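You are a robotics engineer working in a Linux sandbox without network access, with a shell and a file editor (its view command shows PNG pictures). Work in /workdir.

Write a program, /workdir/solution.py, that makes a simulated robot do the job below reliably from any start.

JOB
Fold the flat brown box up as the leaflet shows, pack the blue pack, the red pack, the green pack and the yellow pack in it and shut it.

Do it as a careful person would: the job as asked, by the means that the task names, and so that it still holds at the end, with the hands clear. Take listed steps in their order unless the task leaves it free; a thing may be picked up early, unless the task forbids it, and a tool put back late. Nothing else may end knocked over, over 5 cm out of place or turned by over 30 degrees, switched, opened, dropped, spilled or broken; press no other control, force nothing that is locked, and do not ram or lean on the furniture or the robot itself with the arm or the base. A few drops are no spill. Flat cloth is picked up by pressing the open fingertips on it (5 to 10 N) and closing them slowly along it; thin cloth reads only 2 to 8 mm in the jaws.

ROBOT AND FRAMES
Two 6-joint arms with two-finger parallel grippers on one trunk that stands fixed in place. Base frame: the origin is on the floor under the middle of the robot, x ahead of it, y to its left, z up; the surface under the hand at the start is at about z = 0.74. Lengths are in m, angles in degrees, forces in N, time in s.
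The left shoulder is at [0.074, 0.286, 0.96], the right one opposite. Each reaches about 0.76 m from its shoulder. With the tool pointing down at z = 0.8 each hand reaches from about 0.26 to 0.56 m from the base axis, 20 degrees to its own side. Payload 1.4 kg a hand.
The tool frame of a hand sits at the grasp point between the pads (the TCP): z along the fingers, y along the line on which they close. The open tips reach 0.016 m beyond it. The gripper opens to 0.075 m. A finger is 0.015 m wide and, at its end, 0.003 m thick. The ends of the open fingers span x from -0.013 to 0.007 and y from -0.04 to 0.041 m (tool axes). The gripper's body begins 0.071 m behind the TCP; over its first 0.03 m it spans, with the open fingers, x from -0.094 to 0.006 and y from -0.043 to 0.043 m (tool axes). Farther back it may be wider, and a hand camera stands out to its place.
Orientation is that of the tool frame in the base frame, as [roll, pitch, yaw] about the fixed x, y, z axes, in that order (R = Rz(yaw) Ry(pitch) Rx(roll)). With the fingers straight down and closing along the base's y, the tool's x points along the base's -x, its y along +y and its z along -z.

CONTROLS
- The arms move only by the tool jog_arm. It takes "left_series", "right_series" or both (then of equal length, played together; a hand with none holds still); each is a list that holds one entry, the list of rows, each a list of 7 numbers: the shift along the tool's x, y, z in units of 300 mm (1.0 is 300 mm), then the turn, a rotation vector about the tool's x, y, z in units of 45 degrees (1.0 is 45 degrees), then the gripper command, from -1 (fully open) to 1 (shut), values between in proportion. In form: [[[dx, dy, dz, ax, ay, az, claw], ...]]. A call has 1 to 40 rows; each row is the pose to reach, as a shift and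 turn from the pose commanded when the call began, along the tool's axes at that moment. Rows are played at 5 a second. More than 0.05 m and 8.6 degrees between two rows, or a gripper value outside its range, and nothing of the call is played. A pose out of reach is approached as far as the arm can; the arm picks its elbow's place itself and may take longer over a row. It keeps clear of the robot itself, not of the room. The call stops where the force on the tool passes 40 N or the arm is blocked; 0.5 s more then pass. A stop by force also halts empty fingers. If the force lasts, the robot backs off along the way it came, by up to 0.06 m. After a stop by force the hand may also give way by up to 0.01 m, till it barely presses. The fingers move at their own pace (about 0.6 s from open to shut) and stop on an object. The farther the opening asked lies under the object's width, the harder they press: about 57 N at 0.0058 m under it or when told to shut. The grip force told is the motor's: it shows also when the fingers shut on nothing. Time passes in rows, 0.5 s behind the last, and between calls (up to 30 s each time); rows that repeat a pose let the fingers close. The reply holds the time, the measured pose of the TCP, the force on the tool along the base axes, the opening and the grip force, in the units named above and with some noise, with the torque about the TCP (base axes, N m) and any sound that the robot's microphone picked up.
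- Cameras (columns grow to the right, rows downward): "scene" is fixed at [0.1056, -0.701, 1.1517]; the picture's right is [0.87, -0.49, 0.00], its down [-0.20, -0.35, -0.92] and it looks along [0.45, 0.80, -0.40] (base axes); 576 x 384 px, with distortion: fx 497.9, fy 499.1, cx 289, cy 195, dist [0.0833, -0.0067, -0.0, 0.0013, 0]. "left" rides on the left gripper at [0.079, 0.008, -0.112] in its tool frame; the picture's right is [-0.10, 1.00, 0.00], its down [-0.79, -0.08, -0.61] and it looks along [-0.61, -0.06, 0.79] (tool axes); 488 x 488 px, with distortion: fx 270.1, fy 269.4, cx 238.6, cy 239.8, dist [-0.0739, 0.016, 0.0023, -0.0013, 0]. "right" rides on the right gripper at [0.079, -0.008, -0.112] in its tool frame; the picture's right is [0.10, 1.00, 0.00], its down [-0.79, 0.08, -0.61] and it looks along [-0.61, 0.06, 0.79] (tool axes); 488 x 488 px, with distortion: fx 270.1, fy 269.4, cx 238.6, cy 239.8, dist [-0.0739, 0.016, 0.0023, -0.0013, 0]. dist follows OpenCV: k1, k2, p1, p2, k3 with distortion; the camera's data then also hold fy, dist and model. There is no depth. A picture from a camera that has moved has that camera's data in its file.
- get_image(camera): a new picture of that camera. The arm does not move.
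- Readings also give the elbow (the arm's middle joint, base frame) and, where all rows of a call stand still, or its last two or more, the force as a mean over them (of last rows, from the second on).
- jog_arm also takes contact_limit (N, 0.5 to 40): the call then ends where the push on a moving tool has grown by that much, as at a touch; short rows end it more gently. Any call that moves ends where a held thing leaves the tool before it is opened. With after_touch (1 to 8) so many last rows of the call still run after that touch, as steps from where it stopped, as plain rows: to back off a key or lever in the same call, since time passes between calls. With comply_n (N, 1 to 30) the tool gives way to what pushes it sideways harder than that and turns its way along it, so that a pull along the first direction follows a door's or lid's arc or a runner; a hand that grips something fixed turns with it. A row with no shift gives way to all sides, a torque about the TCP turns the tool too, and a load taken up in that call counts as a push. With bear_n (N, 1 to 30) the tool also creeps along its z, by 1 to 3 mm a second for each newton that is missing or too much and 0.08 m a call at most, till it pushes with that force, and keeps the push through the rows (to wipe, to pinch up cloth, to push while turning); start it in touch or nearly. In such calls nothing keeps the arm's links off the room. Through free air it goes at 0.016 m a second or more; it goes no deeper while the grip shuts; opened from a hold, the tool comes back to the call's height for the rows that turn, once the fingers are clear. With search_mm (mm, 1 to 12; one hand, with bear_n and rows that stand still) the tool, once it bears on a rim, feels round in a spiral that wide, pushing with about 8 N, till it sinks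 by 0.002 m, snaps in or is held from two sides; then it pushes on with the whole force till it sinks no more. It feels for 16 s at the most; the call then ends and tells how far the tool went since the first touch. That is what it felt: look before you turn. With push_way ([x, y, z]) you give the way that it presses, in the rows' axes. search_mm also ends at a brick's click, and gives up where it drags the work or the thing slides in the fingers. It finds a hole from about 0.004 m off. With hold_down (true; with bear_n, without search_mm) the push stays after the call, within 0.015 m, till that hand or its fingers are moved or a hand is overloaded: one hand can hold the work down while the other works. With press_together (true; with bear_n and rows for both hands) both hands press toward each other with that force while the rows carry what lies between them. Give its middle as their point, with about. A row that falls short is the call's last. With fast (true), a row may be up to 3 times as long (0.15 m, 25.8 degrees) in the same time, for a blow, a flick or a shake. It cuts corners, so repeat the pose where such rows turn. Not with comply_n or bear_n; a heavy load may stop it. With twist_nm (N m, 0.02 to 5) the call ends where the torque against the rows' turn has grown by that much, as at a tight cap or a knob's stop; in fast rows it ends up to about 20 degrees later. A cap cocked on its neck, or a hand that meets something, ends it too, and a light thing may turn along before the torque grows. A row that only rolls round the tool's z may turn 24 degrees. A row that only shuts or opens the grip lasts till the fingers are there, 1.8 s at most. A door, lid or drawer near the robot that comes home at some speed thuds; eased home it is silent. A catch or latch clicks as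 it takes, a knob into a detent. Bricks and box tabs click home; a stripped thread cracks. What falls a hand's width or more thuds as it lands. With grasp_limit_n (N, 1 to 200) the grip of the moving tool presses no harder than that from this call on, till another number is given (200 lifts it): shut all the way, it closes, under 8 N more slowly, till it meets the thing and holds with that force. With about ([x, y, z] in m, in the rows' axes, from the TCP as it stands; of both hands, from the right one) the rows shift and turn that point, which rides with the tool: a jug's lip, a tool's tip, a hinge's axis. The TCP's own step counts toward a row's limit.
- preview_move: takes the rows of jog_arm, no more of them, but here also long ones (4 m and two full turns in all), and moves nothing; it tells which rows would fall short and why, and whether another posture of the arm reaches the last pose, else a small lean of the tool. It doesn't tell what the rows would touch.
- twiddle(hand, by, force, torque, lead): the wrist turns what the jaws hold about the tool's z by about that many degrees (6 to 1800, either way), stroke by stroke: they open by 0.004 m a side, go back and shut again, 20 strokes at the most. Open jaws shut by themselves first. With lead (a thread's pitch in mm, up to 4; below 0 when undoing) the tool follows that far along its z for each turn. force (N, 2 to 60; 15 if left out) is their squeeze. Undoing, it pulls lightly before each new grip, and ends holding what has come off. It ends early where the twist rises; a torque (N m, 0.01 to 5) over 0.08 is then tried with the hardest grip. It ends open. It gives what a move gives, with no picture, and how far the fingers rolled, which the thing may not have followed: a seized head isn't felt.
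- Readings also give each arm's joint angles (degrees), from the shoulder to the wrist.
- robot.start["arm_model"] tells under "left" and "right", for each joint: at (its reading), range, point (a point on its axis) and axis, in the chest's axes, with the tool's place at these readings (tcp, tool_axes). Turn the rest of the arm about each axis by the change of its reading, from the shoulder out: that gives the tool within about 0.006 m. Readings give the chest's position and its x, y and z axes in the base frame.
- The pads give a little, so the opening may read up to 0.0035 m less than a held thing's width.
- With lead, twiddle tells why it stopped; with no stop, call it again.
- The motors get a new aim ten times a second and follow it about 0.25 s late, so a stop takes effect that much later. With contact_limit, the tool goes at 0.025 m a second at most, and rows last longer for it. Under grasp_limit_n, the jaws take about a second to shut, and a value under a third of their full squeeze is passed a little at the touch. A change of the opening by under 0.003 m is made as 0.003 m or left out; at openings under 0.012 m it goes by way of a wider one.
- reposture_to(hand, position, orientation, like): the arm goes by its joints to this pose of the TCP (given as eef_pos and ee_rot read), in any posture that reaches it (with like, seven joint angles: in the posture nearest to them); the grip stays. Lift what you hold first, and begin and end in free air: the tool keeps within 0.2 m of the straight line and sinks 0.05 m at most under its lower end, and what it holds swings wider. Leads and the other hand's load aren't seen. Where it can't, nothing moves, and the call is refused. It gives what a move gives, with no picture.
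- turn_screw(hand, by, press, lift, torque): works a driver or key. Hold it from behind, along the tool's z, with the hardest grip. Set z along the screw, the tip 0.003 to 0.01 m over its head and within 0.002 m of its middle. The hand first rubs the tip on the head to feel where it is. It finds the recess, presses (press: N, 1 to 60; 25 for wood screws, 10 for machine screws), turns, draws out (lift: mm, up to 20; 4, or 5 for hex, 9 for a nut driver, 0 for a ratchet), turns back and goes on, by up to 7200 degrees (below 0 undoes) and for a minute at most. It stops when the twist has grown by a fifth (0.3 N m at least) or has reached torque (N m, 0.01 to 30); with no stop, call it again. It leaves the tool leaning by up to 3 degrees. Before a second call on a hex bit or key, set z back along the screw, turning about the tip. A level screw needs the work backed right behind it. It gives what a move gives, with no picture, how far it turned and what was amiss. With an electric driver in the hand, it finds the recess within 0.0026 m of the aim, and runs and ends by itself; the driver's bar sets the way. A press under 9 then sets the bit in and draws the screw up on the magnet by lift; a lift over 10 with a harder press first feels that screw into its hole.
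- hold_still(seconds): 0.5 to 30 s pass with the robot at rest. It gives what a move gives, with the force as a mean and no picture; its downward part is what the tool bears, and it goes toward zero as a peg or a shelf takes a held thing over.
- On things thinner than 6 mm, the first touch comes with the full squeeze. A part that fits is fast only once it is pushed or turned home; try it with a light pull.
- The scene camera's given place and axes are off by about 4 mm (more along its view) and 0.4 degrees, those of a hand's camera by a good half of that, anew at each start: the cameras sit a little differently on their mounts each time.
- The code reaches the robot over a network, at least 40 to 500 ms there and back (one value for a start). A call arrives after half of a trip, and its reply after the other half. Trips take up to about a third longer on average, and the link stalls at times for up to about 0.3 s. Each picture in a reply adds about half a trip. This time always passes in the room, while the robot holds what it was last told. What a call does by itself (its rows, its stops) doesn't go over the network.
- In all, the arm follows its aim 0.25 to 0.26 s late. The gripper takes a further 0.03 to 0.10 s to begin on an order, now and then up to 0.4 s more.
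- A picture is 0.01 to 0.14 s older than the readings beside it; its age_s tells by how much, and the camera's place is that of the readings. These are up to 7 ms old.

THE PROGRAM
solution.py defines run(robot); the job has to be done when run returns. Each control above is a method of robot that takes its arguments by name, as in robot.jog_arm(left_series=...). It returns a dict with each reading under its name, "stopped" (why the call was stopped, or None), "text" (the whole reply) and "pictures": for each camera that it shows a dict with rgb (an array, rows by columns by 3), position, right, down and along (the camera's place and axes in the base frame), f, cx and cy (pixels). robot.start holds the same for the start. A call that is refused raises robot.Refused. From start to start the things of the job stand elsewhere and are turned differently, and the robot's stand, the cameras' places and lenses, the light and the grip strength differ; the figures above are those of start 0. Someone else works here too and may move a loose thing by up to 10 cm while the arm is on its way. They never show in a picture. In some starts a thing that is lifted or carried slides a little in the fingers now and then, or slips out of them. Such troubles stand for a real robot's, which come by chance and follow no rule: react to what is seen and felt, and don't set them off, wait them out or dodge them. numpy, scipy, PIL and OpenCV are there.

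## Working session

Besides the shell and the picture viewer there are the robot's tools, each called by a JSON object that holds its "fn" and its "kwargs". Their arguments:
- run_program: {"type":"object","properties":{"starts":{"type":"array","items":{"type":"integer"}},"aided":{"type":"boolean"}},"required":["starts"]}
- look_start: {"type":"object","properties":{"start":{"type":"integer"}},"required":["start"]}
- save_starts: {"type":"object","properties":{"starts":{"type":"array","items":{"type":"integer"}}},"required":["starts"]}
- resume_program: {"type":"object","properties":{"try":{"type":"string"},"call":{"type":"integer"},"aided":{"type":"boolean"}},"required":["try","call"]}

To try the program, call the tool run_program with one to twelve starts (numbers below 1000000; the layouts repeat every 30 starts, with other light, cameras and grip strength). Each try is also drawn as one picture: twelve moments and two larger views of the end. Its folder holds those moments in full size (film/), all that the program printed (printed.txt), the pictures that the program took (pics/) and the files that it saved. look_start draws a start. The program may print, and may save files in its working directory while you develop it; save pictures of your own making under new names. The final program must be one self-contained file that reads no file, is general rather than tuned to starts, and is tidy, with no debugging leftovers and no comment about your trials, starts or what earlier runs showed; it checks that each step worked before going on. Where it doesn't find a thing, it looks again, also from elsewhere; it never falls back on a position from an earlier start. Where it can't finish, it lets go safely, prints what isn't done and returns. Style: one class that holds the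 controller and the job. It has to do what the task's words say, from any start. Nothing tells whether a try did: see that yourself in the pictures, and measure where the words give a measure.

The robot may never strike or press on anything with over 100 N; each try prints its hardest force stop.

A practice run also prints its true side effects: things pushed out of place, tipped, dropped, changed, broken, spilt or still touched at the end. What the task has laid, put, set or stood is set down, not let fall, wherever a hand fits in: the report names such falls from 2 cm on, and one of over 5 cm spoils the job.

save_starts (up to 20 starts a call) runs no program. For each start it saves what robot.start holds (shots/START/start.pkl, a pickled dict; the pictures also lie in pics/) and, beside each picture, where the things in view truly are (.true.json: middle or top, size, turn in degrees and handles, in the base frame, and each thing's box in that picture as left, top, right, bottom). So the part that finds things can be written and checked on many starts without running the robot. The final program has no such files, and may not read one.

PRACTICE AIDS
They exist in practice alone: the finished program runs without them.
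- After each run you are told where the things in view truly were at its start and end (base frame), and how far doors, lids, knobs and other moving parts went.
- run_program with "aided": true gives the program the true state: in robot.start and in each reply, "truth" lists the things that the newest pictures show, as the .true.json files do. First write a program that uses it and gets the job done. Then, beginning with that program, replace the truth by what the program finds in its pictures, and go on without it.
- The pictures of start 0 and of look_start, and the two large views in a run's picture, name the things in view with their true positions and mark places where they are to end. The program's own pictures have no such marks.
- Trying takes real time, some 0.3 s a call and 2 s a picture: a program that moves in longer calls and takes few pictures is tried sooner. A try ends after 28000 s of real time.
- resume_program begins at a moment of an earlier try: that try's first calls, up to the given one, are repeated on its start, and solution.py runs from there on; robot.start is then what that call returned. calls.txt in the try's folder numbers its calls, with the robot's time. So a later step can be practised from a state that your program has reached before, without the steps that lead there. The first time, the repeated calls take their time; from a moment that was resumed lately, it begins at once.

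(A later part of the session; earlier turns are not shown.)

```bash
cd /workdir; sed -n 800,1180p dev/core.py
```

```text
        return (inner + across * width / 2, axes, width if opening is None else opening,
                np.r_[force, np.cross(-across * width / 2 * share, force)])

    def site(self, hand, name):
        """Where and how a hand can stand across a flap's crease, and how far it can tilt there."""
        way, (crease, _, places) = PANELS[name][1], CREASES[name]
        along = Y if way[0] else X
        for tilt in (36, 30, 24):
            for lean in (0, 10, -10, 20, -20):
                for place in places:
                    for flip in (1, -1):
                        spot = way * crease + along * place
                        site = self.at(*spot), self.way(way), flip, lean
                        ways = [self.straddle(site, .02, -3, lift=.06), self.straddle(site, .02, tilt)]
                        if all(self.posture(hand, *way[:2], margin=.12) is not None for way in ways):
                            return site, tilt
        raise Trouble('the %s hand does not reach the %s' % (hand, name))

    def land(self, hand, site, inside, height, press):
        """Set the open hand down across a crease; gives the waypoints that end the way."""
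        first = min(inside, .03)
        above, now = self.straddle(site, first, -3, lift=height), self.pose(hand)
        if np.linalg.norm(above[0] - now[0]) > .05 or np.linalg.norm(above[1] - now[1]) > .6:
            self.swing(hand, *self.straddle(site, first, -3, lift=height + .01)[:3])
        self.move(**{hand: [self.straddle(site, first, -3, lift=lift) for lift in (height, height - .005, .022)] + [
            self.straddle(site, inside, -3, lift=lift) for lift in (.014, .01)]}, step=.012)
        return [self.straddle(site, inside, -3, lift=lift) for lift in (.006, .004, .002, 0)] + [
            self.straddle(site, inside, -3, press=press, share=0)]

    def pinch(self, hand, name, furthest=180, squeeze=16, press=29, pull=3):
        """Press the fingers on a flap's edge and on the panel inside it, and tilt the edge up."""
        site, most = self.site(hand, name)
        inside = .068 - CREASES[name][1] * cos(self.fold(name))
        least = (inside + CARD) * sin(furthest) / sin(furthest - most)
        ways = self.land(hand, site, inside, .065, press)
        ways += [self.straddle(site, inside, -3, .066, 0, max(least, .043), press, .5)] * 4
        ways += [self.straddle(site, inside, tilt, .066 - tilt * .0003, 0, least, press, 1, min(pull, tilt / 2))
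                 for tilt in np.linspace(3, most, 7)]
        self.move(**{hand: ways}, hold=2, degrees=7, grasp_limit_n=squeeze)
        self.await_fingers(hand)
        self.note(hand, 'top')
        ways = [self.straddle(site, inside, most, width, press=18)
                for width in np.linspace(self.opening(hand), WIDE, 5)[1:]]
        self.move(**{hand: ways + [self.straddle(site, inside, most / 2, press=10), self.straddle(site, inside, 5),
                                   self.straddle(site, inside, 0, lift=.06)]}, hold=1)

    def flatten(self, hand, name, press=27):
        """Fold a raised flap right over, so that it stays upright when let go."""
        site, _ = self.site(hand, name)
        length = CREASES[name][1]
        inside = min(.069 - length * cos(self.fold(name)), length + .008)
        last = inside - .026
        ways = self.land(hand, site, inside, .06, press)
        ways += [self.straddle(site, inside, 24, width, press=press, pull=3) for width in np.linspace(WIDE, last, 11)]
        self.move(**{hand: ways}, hold=2, grasp_limit_n=25)
        self.note(hand, 'closed')
        for tilt in (16, 8) if 'side' in name else (16, 8, 2):
            self.move(**{hand: self.straddle(site, inside, tilt, last, press=press, share=.3, pull=4)},
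                      hold=3)
            self.note(hand, 'flat')
        ways = [self.straddle(site, inside, 24, width, press=20) for width in (last, .035, .05, .065, WIDE)]
        self.move(**{hand: ways + [self.straddle(site, inside, 10, press=10), self.straddle(site, inside, 0),
                                   self.straddle(site, inside, 0, lift=.06)]}, hold=1)

    def crease(self, hand, name, goal, furthest=180):
        """Fold a flap, no further than furthest, till it stays up at the goal angle when let go."""
        if self.fold(name) > goal:
            return
        flattened = 0
        self.bent |= {name} | {flap for flap in FLAPS if PANELS[flap][0] == name}
        if name == 'inner wall':
            self.state[FOLD['wall top']] = np.radians(7)
        for _ in range(9):
            if furthest < 180:
                self.attempt(self.pinch, hand, name, furthest + 8 * flattened)
                flattened += self.fold(name) > goal * .6
            elif self.fold(name) < 48:
                self.attempt(self.pinch, hand, name)
            else:
                flattened += self.attempt(self.flatten, hand, name)
            self.survey(hand, [name])
            self.note(hand, 'measured')
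            if flattened > 1 or self.fold(name) > goal and (flattened or furthest < 180):
                return
        raise Trouble('the %s does not stay up' % name)

    # ---------------------------------------------------------------- ears

    def sweep(self, hand, name, anchors, path, shift, press=22):
        """Stand on the card with one fingertip and swing an ear round with the other.

        The hand aims off by shift, which is brought up to date by how far it slips towards the robot.
        """
        end, outward = PANELS[name][1], PANELS[PANELS[name][0]][1]
        sense = -np.cross(outward, end)[2]

        def waypoint(point, lift=0., load=0.):
            span = self.at(*(outward * point[0] + end * point[1] + Z * 4.2)) - stand
            width, across = min(np.linalg.norm(span), WIDE), unit(unit(span) + Z * .085)
            axes = turn(across * sense, point[2]) @ tool_axes(np.cross(across, np.cross(across, Z)), across * sense)
            return (stand + shift + across * width / 2 + Z * lift, axes, width,
                    np.r_[-load * Z, np.cross(-across * width / 2, -load * Z)])

        for anchor in anchors:
            stand = self.at(*(outward * anchor[0] + end * anchor[1] + Z * 4.2))
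            if all(self.posture(hand, *waypoint(point)[:2], margin=.05) is not None for point in path):
                break
        self.swing(hand, *waypoint(path[0], .065)[:3])
        self.move(**{hand: [waypoint(path[0], lift) for lift in (.06, .05, .04, .03, .02, .01)]})
        ways = [waypoint(path[0], lift) for lift in (.006, .003, 0)] + [waypoint(path[0], 0, press)]
        for a, b in zip(path, path[1:]):
            ways += [waypoint(point, 0, press) for point in np.linspace(a, b, 4)[1:]]
        self.move(**{hand: ways}, hold=10, grasp_limit_n=14)
        self.note(hand, 'swept')
        slip = -self.strays(hand)[0] / 1000
        ways = [waypoint(point, 0, press) for point in path[:0:-1]]
        self.move(**{hand: ways + [waypoint(path[1]), waypoint(path[1], .06), (None, None, WIDE)]}, hold=2)
        shift[0] = np.clip(slip - .007, 0, .008)

    def fold_ear(self, hand, name, goal=72):
        side, end = PANELS[name][:2]
        outward, shift = PANELS[side][1], np.zeros(3)
        for _ in range(6):
            if self.fold(name) > goal:
                return
            self.square(hand, side, 78 if self.fold(name) < 32 else 66)
            if self.fold(name) < 32:
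                out = max(45 * cos(self.fold(side)) - 6, 0) * np.array([1, .5, 0])
                anchors, path = FIRST_SWEEP[0] + out[:2], FIRST_SWEEP[1] + np.outer((1, .7, .5, .3, .3), out)
            else:
                anchors, path = SECOND_SWEEP
                path = path[int(self.fold(name) > 65):None if goal > 80 else 6]
            self.attempt(self.sweep, hand, name, anchors, path, shift)
            self.survey(hand, [name], outward * 70 + end * 65 + Z * 40, .21)
            self.note(hand, 'measured')
        if self.fold(name) < goal - 8:
            raise Trouble('the %s does not stay folded in' % name)

    def square(self, hand, side, least=78):
        """Set a side upright again that leans out."""
        if self.fold(side) < least:
            self.attempt(self.slide, hand, side, np.zeros(3), 0)
            self.survey(hand, [side])
            self.note(hand, 'measured')

    # ---------------------------------------------------------------- moving the box on the table

    def stance(self, hand, places, along, across, leans=(0, 10, 20, 30)):
        """Tool axes near the wanted ones with which a hand reaches all the places."""
        away = unit((places[0] - self.arm[hand]['points'][0]) * [1, 1, 0])
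        for lean in leans:
            for way in across:
                axes = tool_axes(turn(np.cross(away, Z), lean) @ along, way)
                if all(self.posture(hand, place, axes, margin=.1) is not None for place in places):
                    return axes
        raise Trouble('the %s hand does not reach %s' % (hand, places[0].round(3)))

    def slide(self, hand, side, shift, angle):
        """Take the box by a side and slide it over the table, turning it about its middle."""
        centre, outward = self.at(0, 0), PANELS[side][1]
        spin = turn(Z, angle)
        for lean, flip in [(lean, flip) for lean in (0, 12, -12, 24, -24) for flip in (1, -1)]:
            grip = self.at(*(outward * 97.5 + Z * 20))
            axes = turn(self.way(X), lean) @ tool_axes(-Z, flip * self.way(X))
            end = centre + shift + spin @ (grip - centre)
            ways = [(grip + Z * .05, axes), (grip, axes), (end - Y * shift[1] / 2, spin @ axes), (end, spin @ axes)]
            if all(self.posture(hand, *way, margin=.15) is not None for way in ways):
                break
        self.swing(hand, *ways[0], .06)
        self.move(**{hand: ways[1]}, step=.012)
        self.grip(hand, 30)
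        self.note(hand, 'gripped')
        if self.opening(hand) > .008 or self.pose(hand)[0][2] > grip[2] + .015:
            raise Trouble('the %s is not in the fingers' % side)
        self.move(**{hand: ways[2:]}, step=.015, degrees=4, hold=1)
        self.note(hand, 'slid')
        self.move(**{hand: [(None, None, .06), (None,), (end + Z * .07, None, WIDE)]})
        self.state[BOX] += shift[0], shift[1], np.radians(angle)

    def bring(self, x, y, slack=.02):
        """Slide the box square to the robot, to its place for the work that comes next.

        A long turn is made there, in strokes, and so that the lid passes on the robot's side.
        """
        for _ in range(8):
            shift = np.array([x, y, TABLE]) - self.at(0, 0)
            angle = 90 - (np.degrees(self.state[BOX][2]) + 90) % 360
            if abs(shift[0]) < .014 and abs(shift[1]) < slack and abs(angle) < 5:
                return
            if abs(angle) > 60:
                angle = 0 if np.linalg.norm(shift) > .05 else np.sign(angle) * 60
            side = max(self.bent & set(SIDES), key=lambda side: self.way(PANELS[side][1]) @ [-1, .3, 0])
            self.attempt(self.slide, 'left', side, shift, angle)
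            self.survey('left', [side])
            self.note('left', 'measured')
        raise Trouble('the box does not slide into place')

    # ---------------------------------------------------------------- the front wall

    def pin(self, hand, x, y, way, press, lean=40):
        """Hold the floor down with both fingertips, the hand leaning one way."""
        spot = self.at(x, y, 3) + Z * .004
        axes = self.stance(hand, [spot + Z * .07, spot], -cos(lean) * Z - sin(lean) * way, [np.cross(way, Z)])
        self.swing(hand, spot + Z * .08, axes, .04)
        self.move(**{hand: [(spot + Z * lift,) for lift in (.07, .012, .006, .002)]
                     + [(spot, None, None, press * (.06 * X - Z))]}, step=.012, hold=1)
        self.note(hand, 'pinned')

    def roll(self, hand, place=-51):
        """Lift the front wall by its far end, curl that over the ears and squeeze the two walls together."""
        def waypoint(out, up, tilt, width, push=0., press=0., opening=None):
            outward = self.way(-Y)
            across = cos(tilt) * outward - sin(tilt) * Z
            axes = turn(across, np.interp(tilt, (10, 40), (28, 20))) @ tool_axes(
                -sin(tilt) * outward - cos(tilt) * Z, -across)
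            force = -push * outward - press * Z
            return (self.at(place, -74 - out, up) + across * width / 2, axes, width if opening is None else opening,
                    np.r_[force, np.cross(-across * width / 2, force)])

        wall = self.fold('front wall')
        if wall < 25 or self.fold('inner wall') < 60:
            self.swing(hand, *waypoint(110, 70, 40, .003)[:3], hold=2)
            self.move(**{hand: [waypoint(110, 20, 40, .003), waypoint(108, 6, 40, .003)]}, step=.012)
            self.note(hand, 'down')
            self.move(**{hand: [waypoint(*way) for way in (
                (85, 7, 40, .003, 1, -1), (78, 15, 40, .003, 2, -2), (71, 29, 40, .003, 2.5, -2),
                (61, 44, 38, .01, 2.5, -2), (46, 58, 34, .03, 2, -1), (27, 69, 30, .046, 2, 0), (6, 75, 28, .05, 2, 0),
                (-14, 75, 26, .05, 2, 2))]}, step=.006)
            curl = CURL
        else:
            self.swing(hand, *waypoint(-25, 112, 30, WIDE)[:3], hold=2)
            out = 51 * cos(wall) - 57
            self.move(**{hand: [waypoint(out, 107, 30, WIDE), waypoint(out, 38 * sin(wall) + 37, 30, WIDE),
                                waypoint(-53, 76, 30, WIDE, 2.5), waypoint(-63, 77, 30, WIDE, 4.5)]}, step=.008, hold=2)
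            curl = (-33, 61, 30, .04, 2), *CURL[2:]
        self.note(hand, 'lifted')
        press = 6
        for way in curl:
            for tries in range(3):
                goal = waypoint(way[0] + 2 * tries, *way[1:], press)
                self.move(**{hand: goal}, step=.006, degrees=3, hold=2, grasp_limit_n=40)
                self.note(hand, 'roll %.0f' % press)
                high = (self.pose(hand)[0] - goal[0])[2]
                press = np.clip(press + 300 * high, 3, 15)
                if high < .005:
                    break
            if high > .012:
                raise Trouble('the inner wall is stuck on the ears')
        self.move(**{hand: waypoint(-7, 19, 0, .009, 0, 5, 0)}, hold=7)
        self.note(hand, 'squeezed')
        self.mark('squeezed')

    def assume(self, **folds):
        for name, degrees in folds.items():
            self.state[FOLD[name.replace('_', ' ')]] = np.radians(degrees)

    def press_home(self):
        """While the right hand holds the two walls together, press on their top till the tabs click."""
        self.assume(front_wall=90, wall_top=57, inner_wall=122, left_side=88, right_side=88,
                    left_front_ear=90, right_front_ear=90)
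        tip, axes = self.pose('left', self.joints['left'])
        self.move(left=[(tip - axes[:, 2] * .015, None, None, np.zeros(3)), (tip - axes[:, 2] * .11,),
                        (self.at(72, 60, 110),)])
        self.move(right=(None, None, 0, -10 * Z))
        for lean, x in product((8, 14, 0, 22), (55, 65, 45, 75)):
            axes = turn(self.way(X), -lean) @ turn(Z, -20) @ tool_axes(-Z, self.way(X))
            if self.allowed('left', self.at(x, -76, 51), axes, -30 * Z):
                break
        self.note('left', 'chosen %s %s' % (lean, x))
        self.move(left=(self.at(x, -66, 100), axes, .018), hold=2)
        self.measure([self.view('left')])
        self.note('left', 'measured')
        grip, down = self.pose('right', self.joints['right'])[0], .06 * X - Z
        for y, gap in ((-73, .011), (-75.5, .013), (-70.5, .012)):
            spot = self.at(x, y, 51)
            self.move(left=[(spot + Z * .012,), (spot,), (spot, None, None, 16 * down)], step=.005, hold=2)
            self.note('left', 'press')
            self.move(right=[(None, None, None, -6 * Z), (None, None, gap)], hold=6, grasp_limit_n=7)
            self.move(right=[(None, None, None, -9 * Z), (None, None, 0, -12 * Z)], hold=10)
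            self.note('right', 'eased')
            for press in range(19, 32, 3):
                self.move(left=(spot, None, None, press * down), hold=5)
                self.note('left', 'press %d' % press)
                if self.clicks:
                    return
            self.move(left=(spot, None, None, 10 * down))
            self.move(right=[(None, None, .014, np.zeros(3)), (grip,), (None, None, 0)], hold=8, grasp_limit_n=40)
            self.move(right=(None, None, 0, -10 * Z), left=[(spot, None, None, np.zeros(3))])
            self.move(left=(spot + Z * .015,), step=.005)

    def lock_front(self):
        """Roll the front wall over the ears and press its tabs home."""
        for _ in range(4):
            for side in SIDES:
                self.square('left', side, 81)
            for ear in FRONT_EARS:
                if self.fold(ear) < 68 and self.fold('front wall') < 25:
                    self.fold_ear('left', ear)
            if self.fold('front wall') + self.fold('inner wall') < 12:
                self.crease('left', 'inner wall', 12, 65)
            self.bring(self.station, .19, .012)
            if 'front wall' not in self.bent:
                self.park('left')
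                self.calibrate('right')
                self.park('right')
            self.mark('before roll')
            self.clicks = 0
            try:
                self.pin('left', -12, 25, self.way(Y), 24)
                self.roll('right')
                self.press_home()
            except Trouble as trouble:
                self.note(trouble, 'trouble')
            self.stand_back()
            self.bent |= {'front wall'}
            if self.clicks:
                self.assume(wall_top=90, inner_wall=90)
                self.survey('left', ['front wall'], (0, 30))
            else:
                self.assume(wall_top=22, inner_wall=70)
                self.survey('left', ['front wall', 'inner wall'], (0, 30))
            self.note('left', 'measured')
            if self.fold('front wall') > 80:
                self.assume(front_wall=90, wall_top=90, inner_wall=90, left_side=89, right_side=89,
                            left_front_ear=90, right_front_ear=90)
                self.bent -= {'front wall', 'wall top', 'inner wall', *FRONT_EARS}
                return
        raise Trouble('the front wall does not lock')

    # ---------------------------------------------------------------- the back wall and the lid

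    def on_lid(self, wall, lid, x, out, depth):
        """A point out along the lid and depth inside it (mm), with the lid's length and inward ways."""
        along = cos(wall + lid) * self.way(Y) + sin(wall + lid) * Z
        inward = np.cross(self.way(X), along)
        hinge = self.at(x, 74 + 45 * cos(wall), 1.5 + 45 * sin(wall))
        return hinge + (along * out + inward * depth) / 1000, along, inward

    def lift_back(self, hand):
        """Take the lid by a wing close to its crease and swing the back wall upright with it."""
        def waypoint(wall, push=0., opening=None, lift=0):
            point, _, inward = self.on_lid(wall, 0, 86, 48, 15 + lift)
            return point, turn(self.way(X), np.interp(wall, (0, 55, 92), (-10, 0, 35))) @ tool_axes(
                -Z, self.way(X)), opening, push * inward

        self.swing(hand, *waypoint(0, 0, .05, 60)[:3])
        self.move(**{hand: waypoint(0)}, step=.012)
        self.grip(hand, 10)
        self.move(**{hand: [waypoint(wall, 3.5) for wall in (*range(10, 90, 10), 92)]}, step=.008, hold=15)
        self.note(hand, 'upright')
        self.move(**{hand: [waypoint(80, 2), waypoint(65, 1), waypoint(52), (None, None, .04)]}, step=.01, hold=3)
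        self.move(**{hand: (self.pose(hand)[0] + Z * .11,)})

    def raise_back(self):
        """Crease the back wall, so that it stays half up with the lid."""
        for _ in range(3):
            for ear in BACK_EARS:
                if self.fold(ear) < 79:
                    self.fold_ear('left', ear, 83)
            self.bring(self.station, .19, .012)
            self.mark('before lift')
            self.bent |= {'back wall'}
            try:
                self.swing('left', self.at(86, 167, 130), tool_axes(-Z, X))
                self.pin('right', -30, 10, self.way(-Y), 18, 42)
                self.lift_back('left')
                self.move(right=[(None, None, None, np.zeros(3)), (self.at(-30, -30, 70),), (self.at(-30, -80, 110),)])
            except Trouble as trouble:
                self.note(trouble, 'trouble')
                self.stand_back()
            self.park('right')
            self.assume(back_wall=41)
            self.survey('left', ['back wall'], (0, 30))
            self.note('left', 'measured')
            if self.fold('back wall') > 30:
                return
        raise Trouble('the back wall does not stay up')

    def facing(self, hand, lean):
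        """Tool axes for a hand that leans away from the front wall and closes across it."""
        return self.stance(hand, [self.at(0, -56, 57)], sin(lean) * self.way(Y) - cos(lean) * Z,
```

```bash
cd /workdir; sed -n 1180,1600p dev/core.py; cat dev/devkit.py; cat mk2
```

```text
        return self.stance(hand, [self.at(0, -56, 57)], sin(lean) * self.way(Y) - cos(lean) * Z,
                           (self.way(Y), self.way(-Y)))

    def brace(self, hand):
        """Lay the shut fingers on the top of the front wall, so that the box stays put."""
        self.swing(hand, self.at(0, -80, 105), self.facing(hand, 70), .003)
        self.move(**{hand: [(self.at(0, -62, 70),), (self.at(0, -60, 52),), (self.at(0, -60, 49),),
                            (None, None, None, -12 * Z)]}, step=.008, hold=2, grasp_limit_n=40)

    def strays(self, hand, place=None):
        """How far the fingertips are from a place, or from where they were sent, in mm along the box's axes."""
        place = self.pose(hand, self.joints[hand])[0] if place is None else place
        return (self.pose(hand)[0] - place) @ self.frames()['floor'][0] * 1000

    def nudge(self, hand, place):
        """Correct the aim of a hand that pushes till its fingertips are at a place. Tells whether they got there."""
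        for _ in range(4):
            miss = place - self.pose(hand)[0]
            if np.linalg.norm(miss) > .003:
                aim = self.pose(hand, self.joints[hand])[0] + np.clip(miss * 1.2, -.01, .01)
                self.move(**{hand: (aim,)}, step=.005, hold=2)
                self.note(hand, 'folded more')
        return np.linalg.norm(place - self.pose(hand)[0]) < .007

    def behind_lid(self, wall, lid, out, tilt=22, force=0., drag=0., off=0):
        """A waypoint for fingertips that push on the lid's outside, out from its crease."""
        point, along, inward = self.on_lid(wall, lid, 0, out, -3 - off)
        across = cos(tilt) * self.way(Y) - sin(tilt) * Z
        axes = turn(across, -.4 * tilt) @ tool_axes(np.cross(across, self.way(X)), across)
        return point, axes, .003, force * inward + drag * along

    def lid_angle(self):
        """The lid's angle, as told by the left fingertips that lie on it."""
        _, y, z = self.strays('left', self.at(0, 74, 46.5))
        return np.degrees(np.arctan2(-y, z) + .0025 / np.hypot(y, z) * 1000)

    def push_over(self, goal, out):
        """Push the back wall upright and the lid over to an angle. Gives the angle that the hand aims at."""
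        wall, lid = self.fold('back wall'), self.fold('lid')
        first, force = np.interp(wall + lid, (45, 95), (72, 25)), 195 / out
        tip, axes, _, _ = self.behind_lid(wall, lid, 247 - first, 35, off=42)
        self.lift('left')
        self.swing('left', np.r_[tip[:2], max(tip[2], TABLE + .21)], axes, .003, hold=3)
        self.move(left=[(tip,), self.behind_lid(wall, lid, 135, 45, off=36),
                        self.behind_lid(wall, lid, first + 18, 45, off=18)])
        self.note('left', 'behind')
        aim = goal - 5
        self.move(left=[self.behind_lid(max(wall, 55), min(lid, aim), first, 45, 1),
                        self.behind_lid(max(wall, 75), min(lid + 3, aim), min(first, out), 38, 2)]
                  + [self.behind_lid(90, angle, part, 22, force, 1) for angle, part in np.linspace(
                      (min(lid + 10, aim), min(first, out)), (aim, out), 4)], step=.008, hold=1)
        self.note('left', 'over')
        for _ in range(3):
            if abs(goal - self.lid_angle()) > 2:
                aim += np.clip(goal - self.lid_angle(), -10, 10)
                self.move(left=self.behind_lid(90, aim, out, 22, force, 1), step=.004, hold=1)
                self.note('left', 'over %.0f %.0f' % (aim, self.lid_angle()))
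        if abs(self.lid_angle() - goal) > 7:
            raise Trouble('the lid does not come over')
        return aim

    def close_lid(self):
        """Push the lid over from behind with one hand while the other steers its flap inside."""
        def tuck(y, z, force=0.):
            return self.at(0, y, z), self.facing('right', 25), .003, force * (self.way(Y) + .4 * Z)

        def press(angle, force, drag=0.):
            return self.behind_lid(90, angle, out, 22, force, drag)

        flap, out = min(self.fold('lid flap'), 70), np.interp(self.fold('lid'), (10, 40), (65, 45))
        self.brace('right')
        self.note('right', 'braced')
        aim = self.push_over(np.interp(flap, (35, 60), (72, 64)), out)
        lid = self.lid_angle()
        edge = 74 - 138 * sin(lid) - 36.6 * sin(lid + flap)
        level = max(31.5 + 138 * cos(lid) + 36.6 * cos(lid + flap), 65)
        self.move(right=[(self.at(0, -60, 52), None, None, np.zeros(3)), (self.at(0, -61, 57),), (self.at(0, -63, 61),),
                         (None,), (None,), (self.at(0, -112, 62),), tuck(edge - 28, level)], step=.01, hold=2)
        self.move(right=tuck(edge - 22, level), hold=2)
        self.note('right', 'before')
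        self.note('left', 'waits %.0f' % self.lid_angle())
        if abs(self.lid_angle() - lid) > 7:
            raise Trouble('the box has slipped')
        self.move(left=[press(aim, 195 / out, 1), press(aim + 2, 390 / out, 3)],
                  right=[tuck(edge + 2, level), tuck(-50, 64, 5)], step=.005, hold=2)
        self.note('right', 'folded')
        for y in (-48, -45, -42):
            if self.strays('right')[2] > 6 or not self.nudge('right', self.at(0, y, 58)):
                raise Trouble('the flap is not caught')
            held = self.pose('right', self.joints['right'])[0]
            self.move(left=press(82, 18, 3), right=(held - self.way(Y) * .004 - Z * .003,), step=.003, hold=3)
            self.note('right', 'entered')
            self.note('left', 'entered %.0f' % self.lid_angle())
            if self.lid_angle() > 77:
                break
            self.move(left=press(aim + 2, 390 / out, 3), right=(held,), step=.005, hold=2)
        if not 77 < self.lid_angle() < 100:
            raise Trouble('the flap does not go in')
        self.move(left=[press(82, 12, 2), press(84, 9, 1), press(91, 11)],
                  right=[tuck(-59, 55, 3), tuck(-72, 72), tuck(-110, 110)], step=.006, hold=3)
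        self.note('left', 'pressed')
        self.move(left=[press(90, 0), self.behind_lid(90, 90, out, off=80)], step=.01)

    # ---------------------------------------------------------------- the packs

    def sight(self, view, name, tolerance=1.):
        """Fit a pack's shape to its colour in a picture. Tells whether it was seen."""
        def misses(guess, size):
            corners = CORNERS * size @ rotation(Z * guess[2]).T + [*guess[:2], TABLE]
            miss = (project(view, eye, corners) @ around).max(0) - extent
            return np.where(miss > 0, np.log1p(np.abs(miss)), miss)

        (length, width, height), (low, high), (rim, core), _ = PACKS[name]
        eye, around = self.eye(view), np.array([cos(np.arange(0, 360, 10)), sin(np.arange(0, 360, 10))])
        hue = cv2.cvtColor(view['colour'], cv2.COLOR_RGB2HSV)[..., 0]
        vivid = np.ptp(view['colour'], axis=2) / (view['colour'].max(2) + 25)
        fits = []
        for least in (rim, (rim + core) / 2):
            mask = ((hue - low) % 360 < high - low) & (vivid > least)
            count, parts = cv2.connectedComponents(cv2.dilate(mask.astype('u1'), np.ones((5, 5), 'u1')))
            for part in np.flatnonzero(np.bincount(parts[mask & (vivid > core)], minlength=count) > 5):
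                pixels = np.argwhere(mask & (parts == part))[:, ::-1]
                ray = eye[1] @ np.r_[(pixels.mean(0) - [view['cx'], view['cy']]) / view['f'], 1]
                spot = eye[0] + ray * (TABLE + height / 2 - eye[0][2]) / min(ray[2], -.01)
                if not (.2 < spot[0] < .85 and -.5 < spot[1] < .55):
                    continue
                extent, scale = (pixels @ around).max(0), np.sqrt(1 + np.ptp(pixels, axis=0).max() / 60)
                for (size, handicap), yaw in product((((length, width, height), 0), ((length, height, width), .25),
                                                      ((width, height, length), .3)), (0, 1, 2)):
                    fit = least_squares(misses, np.r_[spot[:2], yaw], args=(size,), x_scale=(.01, .01, .3), max_nfev=12)
                    fits.append((np.sqrt(np.mean(fit.fun ** 2)) / scale + handicap, fit.x, size))
        miss, (x, y, yaw), size = min(fits, key=lambda fit: fit[0], default=(9, (0, 0, 0), None))
        self.note(miss, 'miss')
        if miss < tolerance:
            self.packs[name] = np.array([x, y, TABLE]), rotation(Z * yaw), np.array(size)
        return miss < tolerance

    def crowding(self, name, points):
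        """How near points come to the box and to the other packs that are as tall as they are low."""
        things = [pack for other, pack in self.packs.items() if other != name]
        things.append((self.at(0, 0), self.frames()['floor'][0], np.array([.2, .155, .05])))
        gap = .03
        for centre, spin, size in things:
            local = (points - centre) @ spin
            beyond = np.linalg.norm(np.maximum(np.abs(local[:, :2]) - size[:2] / 2, 0), axis=1)
            gap = min(gap, beyond[local[:, 2] < size[2] + .006].min(initial=1))
        return 1 - gap / .03

    def grasps(self, hand, name, square):
        """Ways to take a pack from the table, the better ones first: fingertip place, axes and width.

        Unless the grasp has to be square to the pack, the hand may take it askew or by one end.
        """
        centre, spin, size = self.packs[name]
        options = []
        for quarter, skew, lean, shift in product(range(4), (0,) if square else (0, 20, -20, 40, -40),
                                                  (0, 10, -10) if square else (0, 12, -12, 24, -24, 35, 45, 53),
                                                  (0,) if square or size[0] < .06 else (0, .033, -.033)):
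            across = turn(Z, 90 * quarter + skew) @ spin[:, 1]
            width = size[1 - quarter % 2] / cos(skew) + .01 * abs(sin(skew))
            axes = turn(across, -lean) @ tool_axes(-Z, across)
            tip = centre + spin[:, 0] * shift + axes[:, 2] * [.008, .008, 0] + Z * (.003 + .006 * abs(sin(lean)))
            if width < .05:
                cost = abs(lean) / 30 + (skew / 25) ** 2 + abs(shift) * 30 + width * 60
                options.append((cost + 4 * self.crowding(name, tip + hand_shape(width + .024) @ axes.T) ** 2, tip, axes, width))
        for _, tip, axes, width in sorted(options, key=lambda option: option[0]):
            if self.reaches(hand, tip, axes):
                yield tip, axes, width

    def reaches(self, hand, tip, axes):
        """Whether a hand can come down to a pose from above, clear of the trunk."""
        return (tip - .1 * axes[:, 2])[0] > .22 and all(
            self.posture(hand, tip + Z * lift, axes, margin=.08) is not None for lift in (0, .07))

    def route(self, hand, name, aside=False):
        """How a hand can carry a pack: the left into the box, the right to where the left reaches it, or aside.

        Gives the poses along the way, the width that is gripped and the pack's new pose; or None.
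        """
        centre, spin, size = self.packs[name]
        for tip, axes, width in self.grasps(hand, name, hand == 'left'):
            if hand == 'left':
                across = self.way(Y)
                goals = [(self.at(*PACKS[name][3], 3),
                          np.degrees(np.arctan2(np.cross(axes[:, 1], across)[2], axes[:, 1] @ across)))]
            else:
                places = (product((0, .07, .14), (-.18, -.26, -.34)) if aside
                          else [(-.01, .02), (.03, .02), (-.04, .02), (0, -.02), (-.04, -.02), (-.04, -.06)])
                goals = [(np.array([self.station + x, y, TABLE]), angle)
                         for x, y in places for angle in range(-180, 181, 30)]
            costs = []
            for place, angle in goals:
                swivel = turn(Z, angle)
                shape = np.r_[tip - centre + hand_shape(width + .024) @ axes.T, PACK_RIM * (size + [.03, .05, 0]) @ spin.T]
                away = unit((place - self.arm[hand]['points'][0]) * [1, 1, 0])
                costs.append(4 * self.crowding(name, place + shape @ swivel.T) + away @ swivel @ axes[:, 0] / 2
                             + abs(angle) / 200 - place[1] * 5 + abs(place[0] - self.station) * 3)
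            for place, angle in [goals[i] for i in np.argsort(costs)[:60]]:
                ways = [(centre + (place - centre) * part + turn(Z, angle * part) @ (tip - centre),
                         turn(Z, angle * part) @ axes) for part in np.linspace(0, 1, 7)]
                if all(self.reaches(hand, *way) for way in ways[:0:-1]):
                    return ways, width, (place, turn(Z, angle) @ spin, size)
        return None

    def make_room(self, hand):
        other = HANDS[hand == 'left']
        if abs(self.pose(other)[0][1]) < .33:
            self.park(other)

    def find_pack(self, name):
        """Look for a pack where it last was, then all over the table."""
        spots = [self.packs.pop(name)[0][:2]] if name in self.packs else []
        for x, y in spots + [(.45, -.17), self.at(0, 0)[:2], (.62, -.12), (.45, 0), (.35, -.3), (.6, -.33), (.34, -.08)]:
            hand = 'left' if y > .05 else 'right'
            self.make_room(hand)
            view = self.look(hand, np.array([x, y, TABLE]), .3)
            for other in PACKS:
                if other not in self.stowed:
                    self.sight(view, other, 1. if other == name else .7)
            if name in self.packs:
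                return
        if not self.sight(self.view('scene'), name):
            raise Trouble('the %s pack is not to be seen' % name)

    def carry(self, hand, name, aside=False):
        """Take a pack, carry it low and set it down."""
        self.make_room(hand)
        if hand == 'left':
            self.survey(hand, spot=(0, 30))
        for _ in range(3):
            ways, width, goal = self.route(hand, name, aside) or give_up('the %s pack is out of reach' % name)
            tip, axes = self.pose(hand)
            if np.linalg.norm(ways[0][0] + Z * .07 - tip) < .03 and np.linalg.norm(ways[0][1] - axes) < .5:
                break
            self.swing(hand, ways[0][0] + Z * .075, ways[0][1], WIDE, hold=2)
            if not self.sight(self.view(hand), name):
                raise Trouble('the %s pack is not where it was' % name)
            self.note(name, 'pack')
        (tip, axes), lift = ways[0], Z * (.06 if hand == 'left' else .042)
        self.move(**{hand: [(tip + Z * .055, axes, width + .024), (tip + Z * .012,), (tip + Z * .004,), (tip,)]},
                  step=.012, hold=1)
        self.note(hand, 'down')
        self.grip(hand, 12)
        self.note(hand, 'gripped')
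        if self.opening(hand) < .012:
            raise Trouble('the %s pack was missed' % name)
        end = ways[-1][0] - Z * .001
        self.move(**{hand: [(tip + lift,)] + [(place + lift, tool) for place, tool in ways[1:]] + [(None,)]},
                  step=.025, degrees=8, carrying=True)
        self.note(hand, 'carried')
        self.packs[name] = goal
        self.move(**{hand: [(end + Z * .012,), (end + Z * .004,), (end,)]}, step=.012, hold=1, carrying=True)
        self.note(hand, 'set')
        loose = self.opening(hand) + .012
        self.move(**{hand: [(None, None, loose), (None,), (None,), (end + Z * .085,), (None, None, WIDE)]}, hold=3)
        if not self.sight(self.view(hand), name):
            raise Trouble('the %s pack is not where it was put' % name)
        self.note(name, 'pack')

    def clear_table(self):
        """Move packs aside that lie where the front wall is to be rolled."""
        for name in PACKS:
            for _ in range(3):
                if name not in self.packs:
                    self.find_pack(name)
                centre, spin, size = self.packs[name]
                rim = centre + PACK_RIM * size @ spin.T
                if not np.any((np.abs(rim[:, 0] - self.station + .03) < .16) & (rim[:, 1] > -.125)):
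                    break
                if not self.attempt(self.carry, 'right', name, True):
                    self.find_pack(name)
        self.park('right')

    def lies_inside(self, name, slack):
        """Whether a pack lies clear of the box's walls, and within slack of its own place."""
        centre, spin, size = self.packs[name]
        floor, origin = self.frames()['floor']
        corners = (centre + CORNERS * size @ spin.T - origin) @ floor
        return (np.all(np.abs(corners[:, :2] - [0, .004]) < [.088, .064])
                and np.linalg.norm(centre - self.at(*PACKS[name][3])) + .04 * abs(spin[:, 0] @ floor[:, 1]) * (size[0] > .06) < slack)

    def stow(self, name):
        """Put a pack in the box."""
        sure = name in self.packs
        for tries in range(9):
            if not sure:
                self.find_pack(name)
            if self.lies_inside(name, .018 if tries < 5 else 1):
                self.stowed.add(name)
                return
            sure = self.attempt(self.carry, 'left' if self.route('left', name) else 'right', name)
        raise Trouble('the %s pack is not in the box' % name)

    def shut(self):
        """Close the lid till it stays down by itself."""
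        if 'lid' not in self.bent:
            self.survey('left', ['back wall', 'lid flap'], (0, 60))
            self.note('left', 'measured')
            self.bring(self.station, .19, .015)
            self.bent |= {'lid'}
        for _ in range(3):
            if self.at(0, 0)[1] < .07:
                raise Trouble('the box has been pushed too far')
            self.mark('before close')
            try:
                self.close_lid()
            except Trouble as trouble:
                self.note(trouble, 'trouble')
                self.withdraw('right')
                self.withdraw('left')
                self.attempt(self.lift, 'left')
            self.park('right')
            self.call('hold_still', seconds=3)
            self.find_lid()
            self.note('left', 'measured')
            if self.fold('back wall') + self.fold('lid') > 173:
                return
        raise Trouble('the lid does not stay shut')

    def lift(self, hand):
        tip = self.pose(hand)[0]
        self.move(**{hand: (tip + Z * max(TABLE + .22 - tip[2], 0),)})

    def find_lid(self):
        """Measure the back wall and the lid, whose angles depend on each other."""
        views = [self.look('left', self.at(*spot), .3) for spot in ((-110, 50), (0, 10))] + [self.view('scene')]
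        spread, before, fits = np.zeros(SIZE), self.state, []
        spread[BOX] = .01, .01, .08
        spread[[FOLD[name] for name in ('back wall', 'lid', 'lid flap', *WINGS)]] = .15, .2, .2, .05, .05
        for wall, lid in ((88, 93), (50, 45), (48, 25), (41, 0), (22, 78)):
            self.state = before.copy()
            self.assume(back_wall=wall, lid=lid, lid_flap=55)
            self.search(views, .12, range(-24, 25, 4))
            for _ in range(2):
                shares, self.state, _ = self.fit(views, np.diag(spread ** 2), self.state)
            if self.fold('back wall') < 105 and self.fold('lid') < 105:
                fits.append((np.mean(shares), self.state))
        share, self.state = max(fits, key=lambda fit: fit[0], default=(0, before))
        self.note([share], 'shares')
        if share < .55:
            self.state = before
            raise Trouble('the lid is not to be seen')

    # ---------------------------------------------------------------- the job

    def find_box(self):
        views = [self.view(camera, picture) for camera, picture in self.robot.start['pictures'].items()]
        self.state[BOX] = .47, .12, 0
        self.search(views, .25, range(0, 360, 4))
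        self.park('left')
        self.calibrate('right')
        self.park('right')
        self.calibrate('left')
        free = max(self.at(x, y)[0] for _, _, _, outline in PANELS.values() for x, y in outline)
        self.flat_station = min(self.state[BOX][0], .43)
        self.station = np.clip(free - .115, self.flat_station, .43)

    def fold_sides(self):
        near, far = sorted(SIDES, key=lambda side: self.way(PANELS[side][1])[0])
        self.crease('left', near, 74)
        self.bring(self.flat_station, .3)
        self.calibrate('left')
        self.crease('left', far, 74)

    def fold_ears(self):
        for ear in BACK_EARS + FRONT_EARS:
            self.bring(self.flat_station, .3)
            self.fold_ear('left', ear, 83 if ear in BACK_EARS else 72)

    def fold_lid_flaps(self):
        self.bring(self.flat_station, .2, .04)
        for wing in WINGS:
            self.crease('left', wing, 88)
        self.crease('left', 'lid flap', 60, 130)

    def manage(self, step):
        """Do a step of the job; where it fails, stand back and look at the box anew. Tells whether it is done."""
        try:
            step()
            return True
        except Trouble as trouble:
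            print('Interrupted, as %s.' % trouble)
            self.stand_back()
            self.attempt(self.survey, 'left', (), (0, 30))
            return False

    def work(self):
        steps = [('find the box', self.find_box), ('fold the sides up', self.fold_sides),
                 ('fold the ears in', self.fold_ears), ('clear the table', self.clear_table),
                 ('lock the front wall', self.lock_front), ('fold the wings and the flap', self.fold_lid_flaps),
                 ('raise the back wall', self.raise_back),
                 *[('pack the %s pack' % name, partial(self.stow, name)) for name in PACKS], ('shut the lid', self.shut)]
        for i, (words, step) in enumerate(steps):
            if self.skip(words): continue
            if not any(self.manage(step) for _ in range(2)):
                print('Not done: %s.' % ', '.join(words for words, _ in steps[i:]))
                break
            self.mark('DONE ' + words)
        self.stand_back()
import sys,pickle,os,time,glob,json,copy
from core import *
np.set_printoptions(precision=4,suppress=True,linewidth=200)
def deg(a): return np.degrees(a).round(1)
def mm(a): return (np.asarray(a)*1e3).round(1)
def short(k): return ''.join(w[0] for w in k.split()).upper() if k!='lid' else 'LID'
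class Dev(BoxPacker):
    n=0; truth={}; keep=True; spy=True; shares=None
    def call(self,control,**a):
        r=super().call(control,**a)
        if control!='preview_move': self.n+=1
        if r.get('truth'): self.truth={**self.truth,**{t['name'].replace('flat brown box ',''):dict(t,n=self.n) for t in r['truth']}}
        if control not in('get_image','preview_move'):
            extra=[l for l in r['text'].split('\n') if not l.startswith(('t:','left_','right_','chest','left joints allow','right joints allow','stops so far'))]
            if extra or r['stopped']: print('  call',self.n,r['stopped'],extra)
        return r
    begin=None; until=None
    def skip(self,words):
        if self.begin and self.begin not in words: return True
        self.begin=None
        if self.until and self.until in words: self.begin='never'; return True
        print('=====',words); return False
    def view(self,camera,picture=None):
        v=super().view(camera,picture)
        if self.keep: pickle.dump(dict(view={k:x for k,x in v.items() if k not in('card','dark','greyness','colour','bright')},state=self.state,doubt=self.doubt,truth=self.truth,n=self.n),open('view_%03d_%s.pkl'%(self.n,camera),'wb'))
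        return v
    def mark(self,tag='',quiet=False):
        d={k:v for k,v in self.__dict__.items() if k!='robot'}; d['reading']={k:v for k,v in self.reading.items() if k not in('pictures','truth')}
        pickle.dump(d,open('mark_%03d.pkl'%self.n,'wb'))
        if not quiet: print('MARK',self.n,tag,'t',self.reading['t'])
    @classmethod
    def resume(cls,robot,run,n):
        s=cls.__new__(cls); s.__dict__.update(pickle.load(open(glob.glob('/workdir/runs/%s*/mark_%03d.pkl'%(run,n))[0],'rb'))); s.robot=robot; s.__dict__.setdefault('bent',set()); s.__dict__.setdefault('adrift',set()); s.__dict__.setdefault('packs',{}); s.__dict__.setdefault('clicks',0); s.__dict__.setdefault('stowed',set()); return s
    def angles(self,*cams):
        n=self.n
        for c in cams: self.call('get_image',camera=c)
        T={k:t for k,t in self.truth.items() if t['n']>n or not cams}; b=T.get('flat brown box')
        print('   ',self.n,'true',b and '%.3f %.3f %.0f %s'%(*b['centre'][:2],b['yaw'],b['tilt'] or ''),' '.join('%s %.0f'%(short(k),t['now']) for k,t in T.items() if 'now' in t and abs(t['now'])>4))
    def take_truth(self,pose=True):
        b=self.truth['flat brown box']
        if pose: self.state[BOX]=b['centre'][0],b['centre'][1],np.radians(b['yaw'])
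        for k in FLAPS:
            if k in self.truth: self.state[FOLD[k]]=np.radians(self.truth[k]['now'])
    def est(self): print('    est',self.shares,self.state[BOX][:2].round(3),round((deg(self.state[BOX][2])+180)%360-180),' '.join('%s %.0f'%(short(k),self.fold(k)) for k in FLAPS if abs(self.fold(k))>4))
    def local(self,p): R,t=self.frames()['floor']; return mm((p-t)@R)
    def show(self,h,tag=''):
        p,R=self.pose(h); c,C=self.pose(h,self.joints[h])
        print(tag,self.n,h[0],'tip',self.local(p),'err',mm((p-c)@self.frames()['floor'][0]),'rot',deg(rotation_vector(R@C.T)),'F',self.force(h).round(),'w',mm(self.opening(h)),'N',self.reading[h+'_finger_force'])
    def note(self,h,tag):
        if tag=='miss': self.miss=round(h,2); return
        if tag=='pack':
            c,R,size=self.packs[h]; t=self.truth.get(h+' pack'); print('   ',self.n,h,'miss',self.miss,c[:2],round(np.degrees(np.arctan2(R[1,0],R[0,0]))%180),size[2],t and ('true',t['centre'],t['yaw']%180,t['tilt'],'err',mm(c[:2]-t['centre'][:2]))); return
        if tag=='shares': self.shares=np.round(h,2); return
        if tag=='trouble': print('  TROUBLE',self.n,h); return
        if tag=='measured': self.angles(); self.est(); self.mark(quiet=True); return
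        self.show(h,tag)
        if self.spy and (self.spy is True or re.search(self.spy,tag)): self.angles(h)
    def _site(self,h,name):
        r=super().site(h,name); self.last_site=(self.local(r[0][0]),r[0][2:],r[1]); return r
    def draw(self,v,name=None):
        im=cv2.resize(v['rgb'][...,::-1],None,fx=2,fy=2,interpolation=cv2.INTER_CUBIC)
        px=self.edges(v,self.eye(v),self.state)[0]
        for p in px: cv2.circle(im,tuple(np.round((p*2+.5)*4).astype(int).tolist()),4,(0,0,255),-1,cv2.LINE_AA,2)
        if name: cv2.imwrite(name,im)
        return im
def offline(s,cls=Dev):
    from tr import start
    class R: Refused=KeyError
    r=R(); r.start=start(s%30); b=cls(r); b.keep=False; return b
def out(): sys.stdout=open('out.txt','w',buffering=1)

def load_view(b,path):
    d=pickle.load(open(path,'rb')); v=d['view']; keep=b.keep; b.keep=False
    w=BoxPacker.view(b,'scene',v); w.update(v); b.keep=keep
    return w,d
def sheet(ims,cols=2,name='/workdir/v/a.png',scale=1):
    ims=[cv2.resize(i,None,fx=scale,fy=scale,interpolation=cv2.INTER_AREA) for i in ims]
    h=max(i.shape[0] for i in ims); w=max(i.shape[1] for i in ims)
    M=np.zeros((h*((len(ims)+cols-1)//cols),w*min(cols,len(ims)),3),'u1')
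    for k,i in enumerate(ims): M[k//cols*h:k//cols*h+i.shape[0],k%cols*w:k%cols*w+i.shape[1]]=i
    cv2.imwrite(name,M)
def auto(robot):
    """Resume from the newest mark whose time and joints match robot.start."""
    t=robot.start['t']
    if t==0: return Dev(robot)
    S=os.getcwd().split('_')[-1]
    for f in sorted(glob.glob('/workdir/runs/*_%s/mark_*.pkl'%S),reverse=True):
        d=pickle.load(open(f,'rb'))
        if abs(d['reading']['t']-t)<.8 and np.allclose(d['reading']['left_eef_pos'],robot.start.get('left_eef_pos',d['reading']['left_eef_pos']),atol=.002):
            print('resumed',f,d['reading']['t'],t); return Dev.resume(robot,f.split('/')[-2],int(f[-7:-4]) if f[-8]=='_' else int(f[-8:-4]))
    raise SystemExit('no mark at %s'%t)
#!/bin/bash
# mk2 begin until spy extra : dev solution.py that resumes from whichever mark matches
cat > /workdir/solution.py <<EOT
import sys; sys.path.insert(0,'/workdir/dev')
from devkit import *
def run(robot):
    out(); b=auto(robot)
    b.spy='$3'; b.begin='$1' or None; b.until='$2' or None
    $4
    b.work(); b.angles('left','scene')
EOT
```

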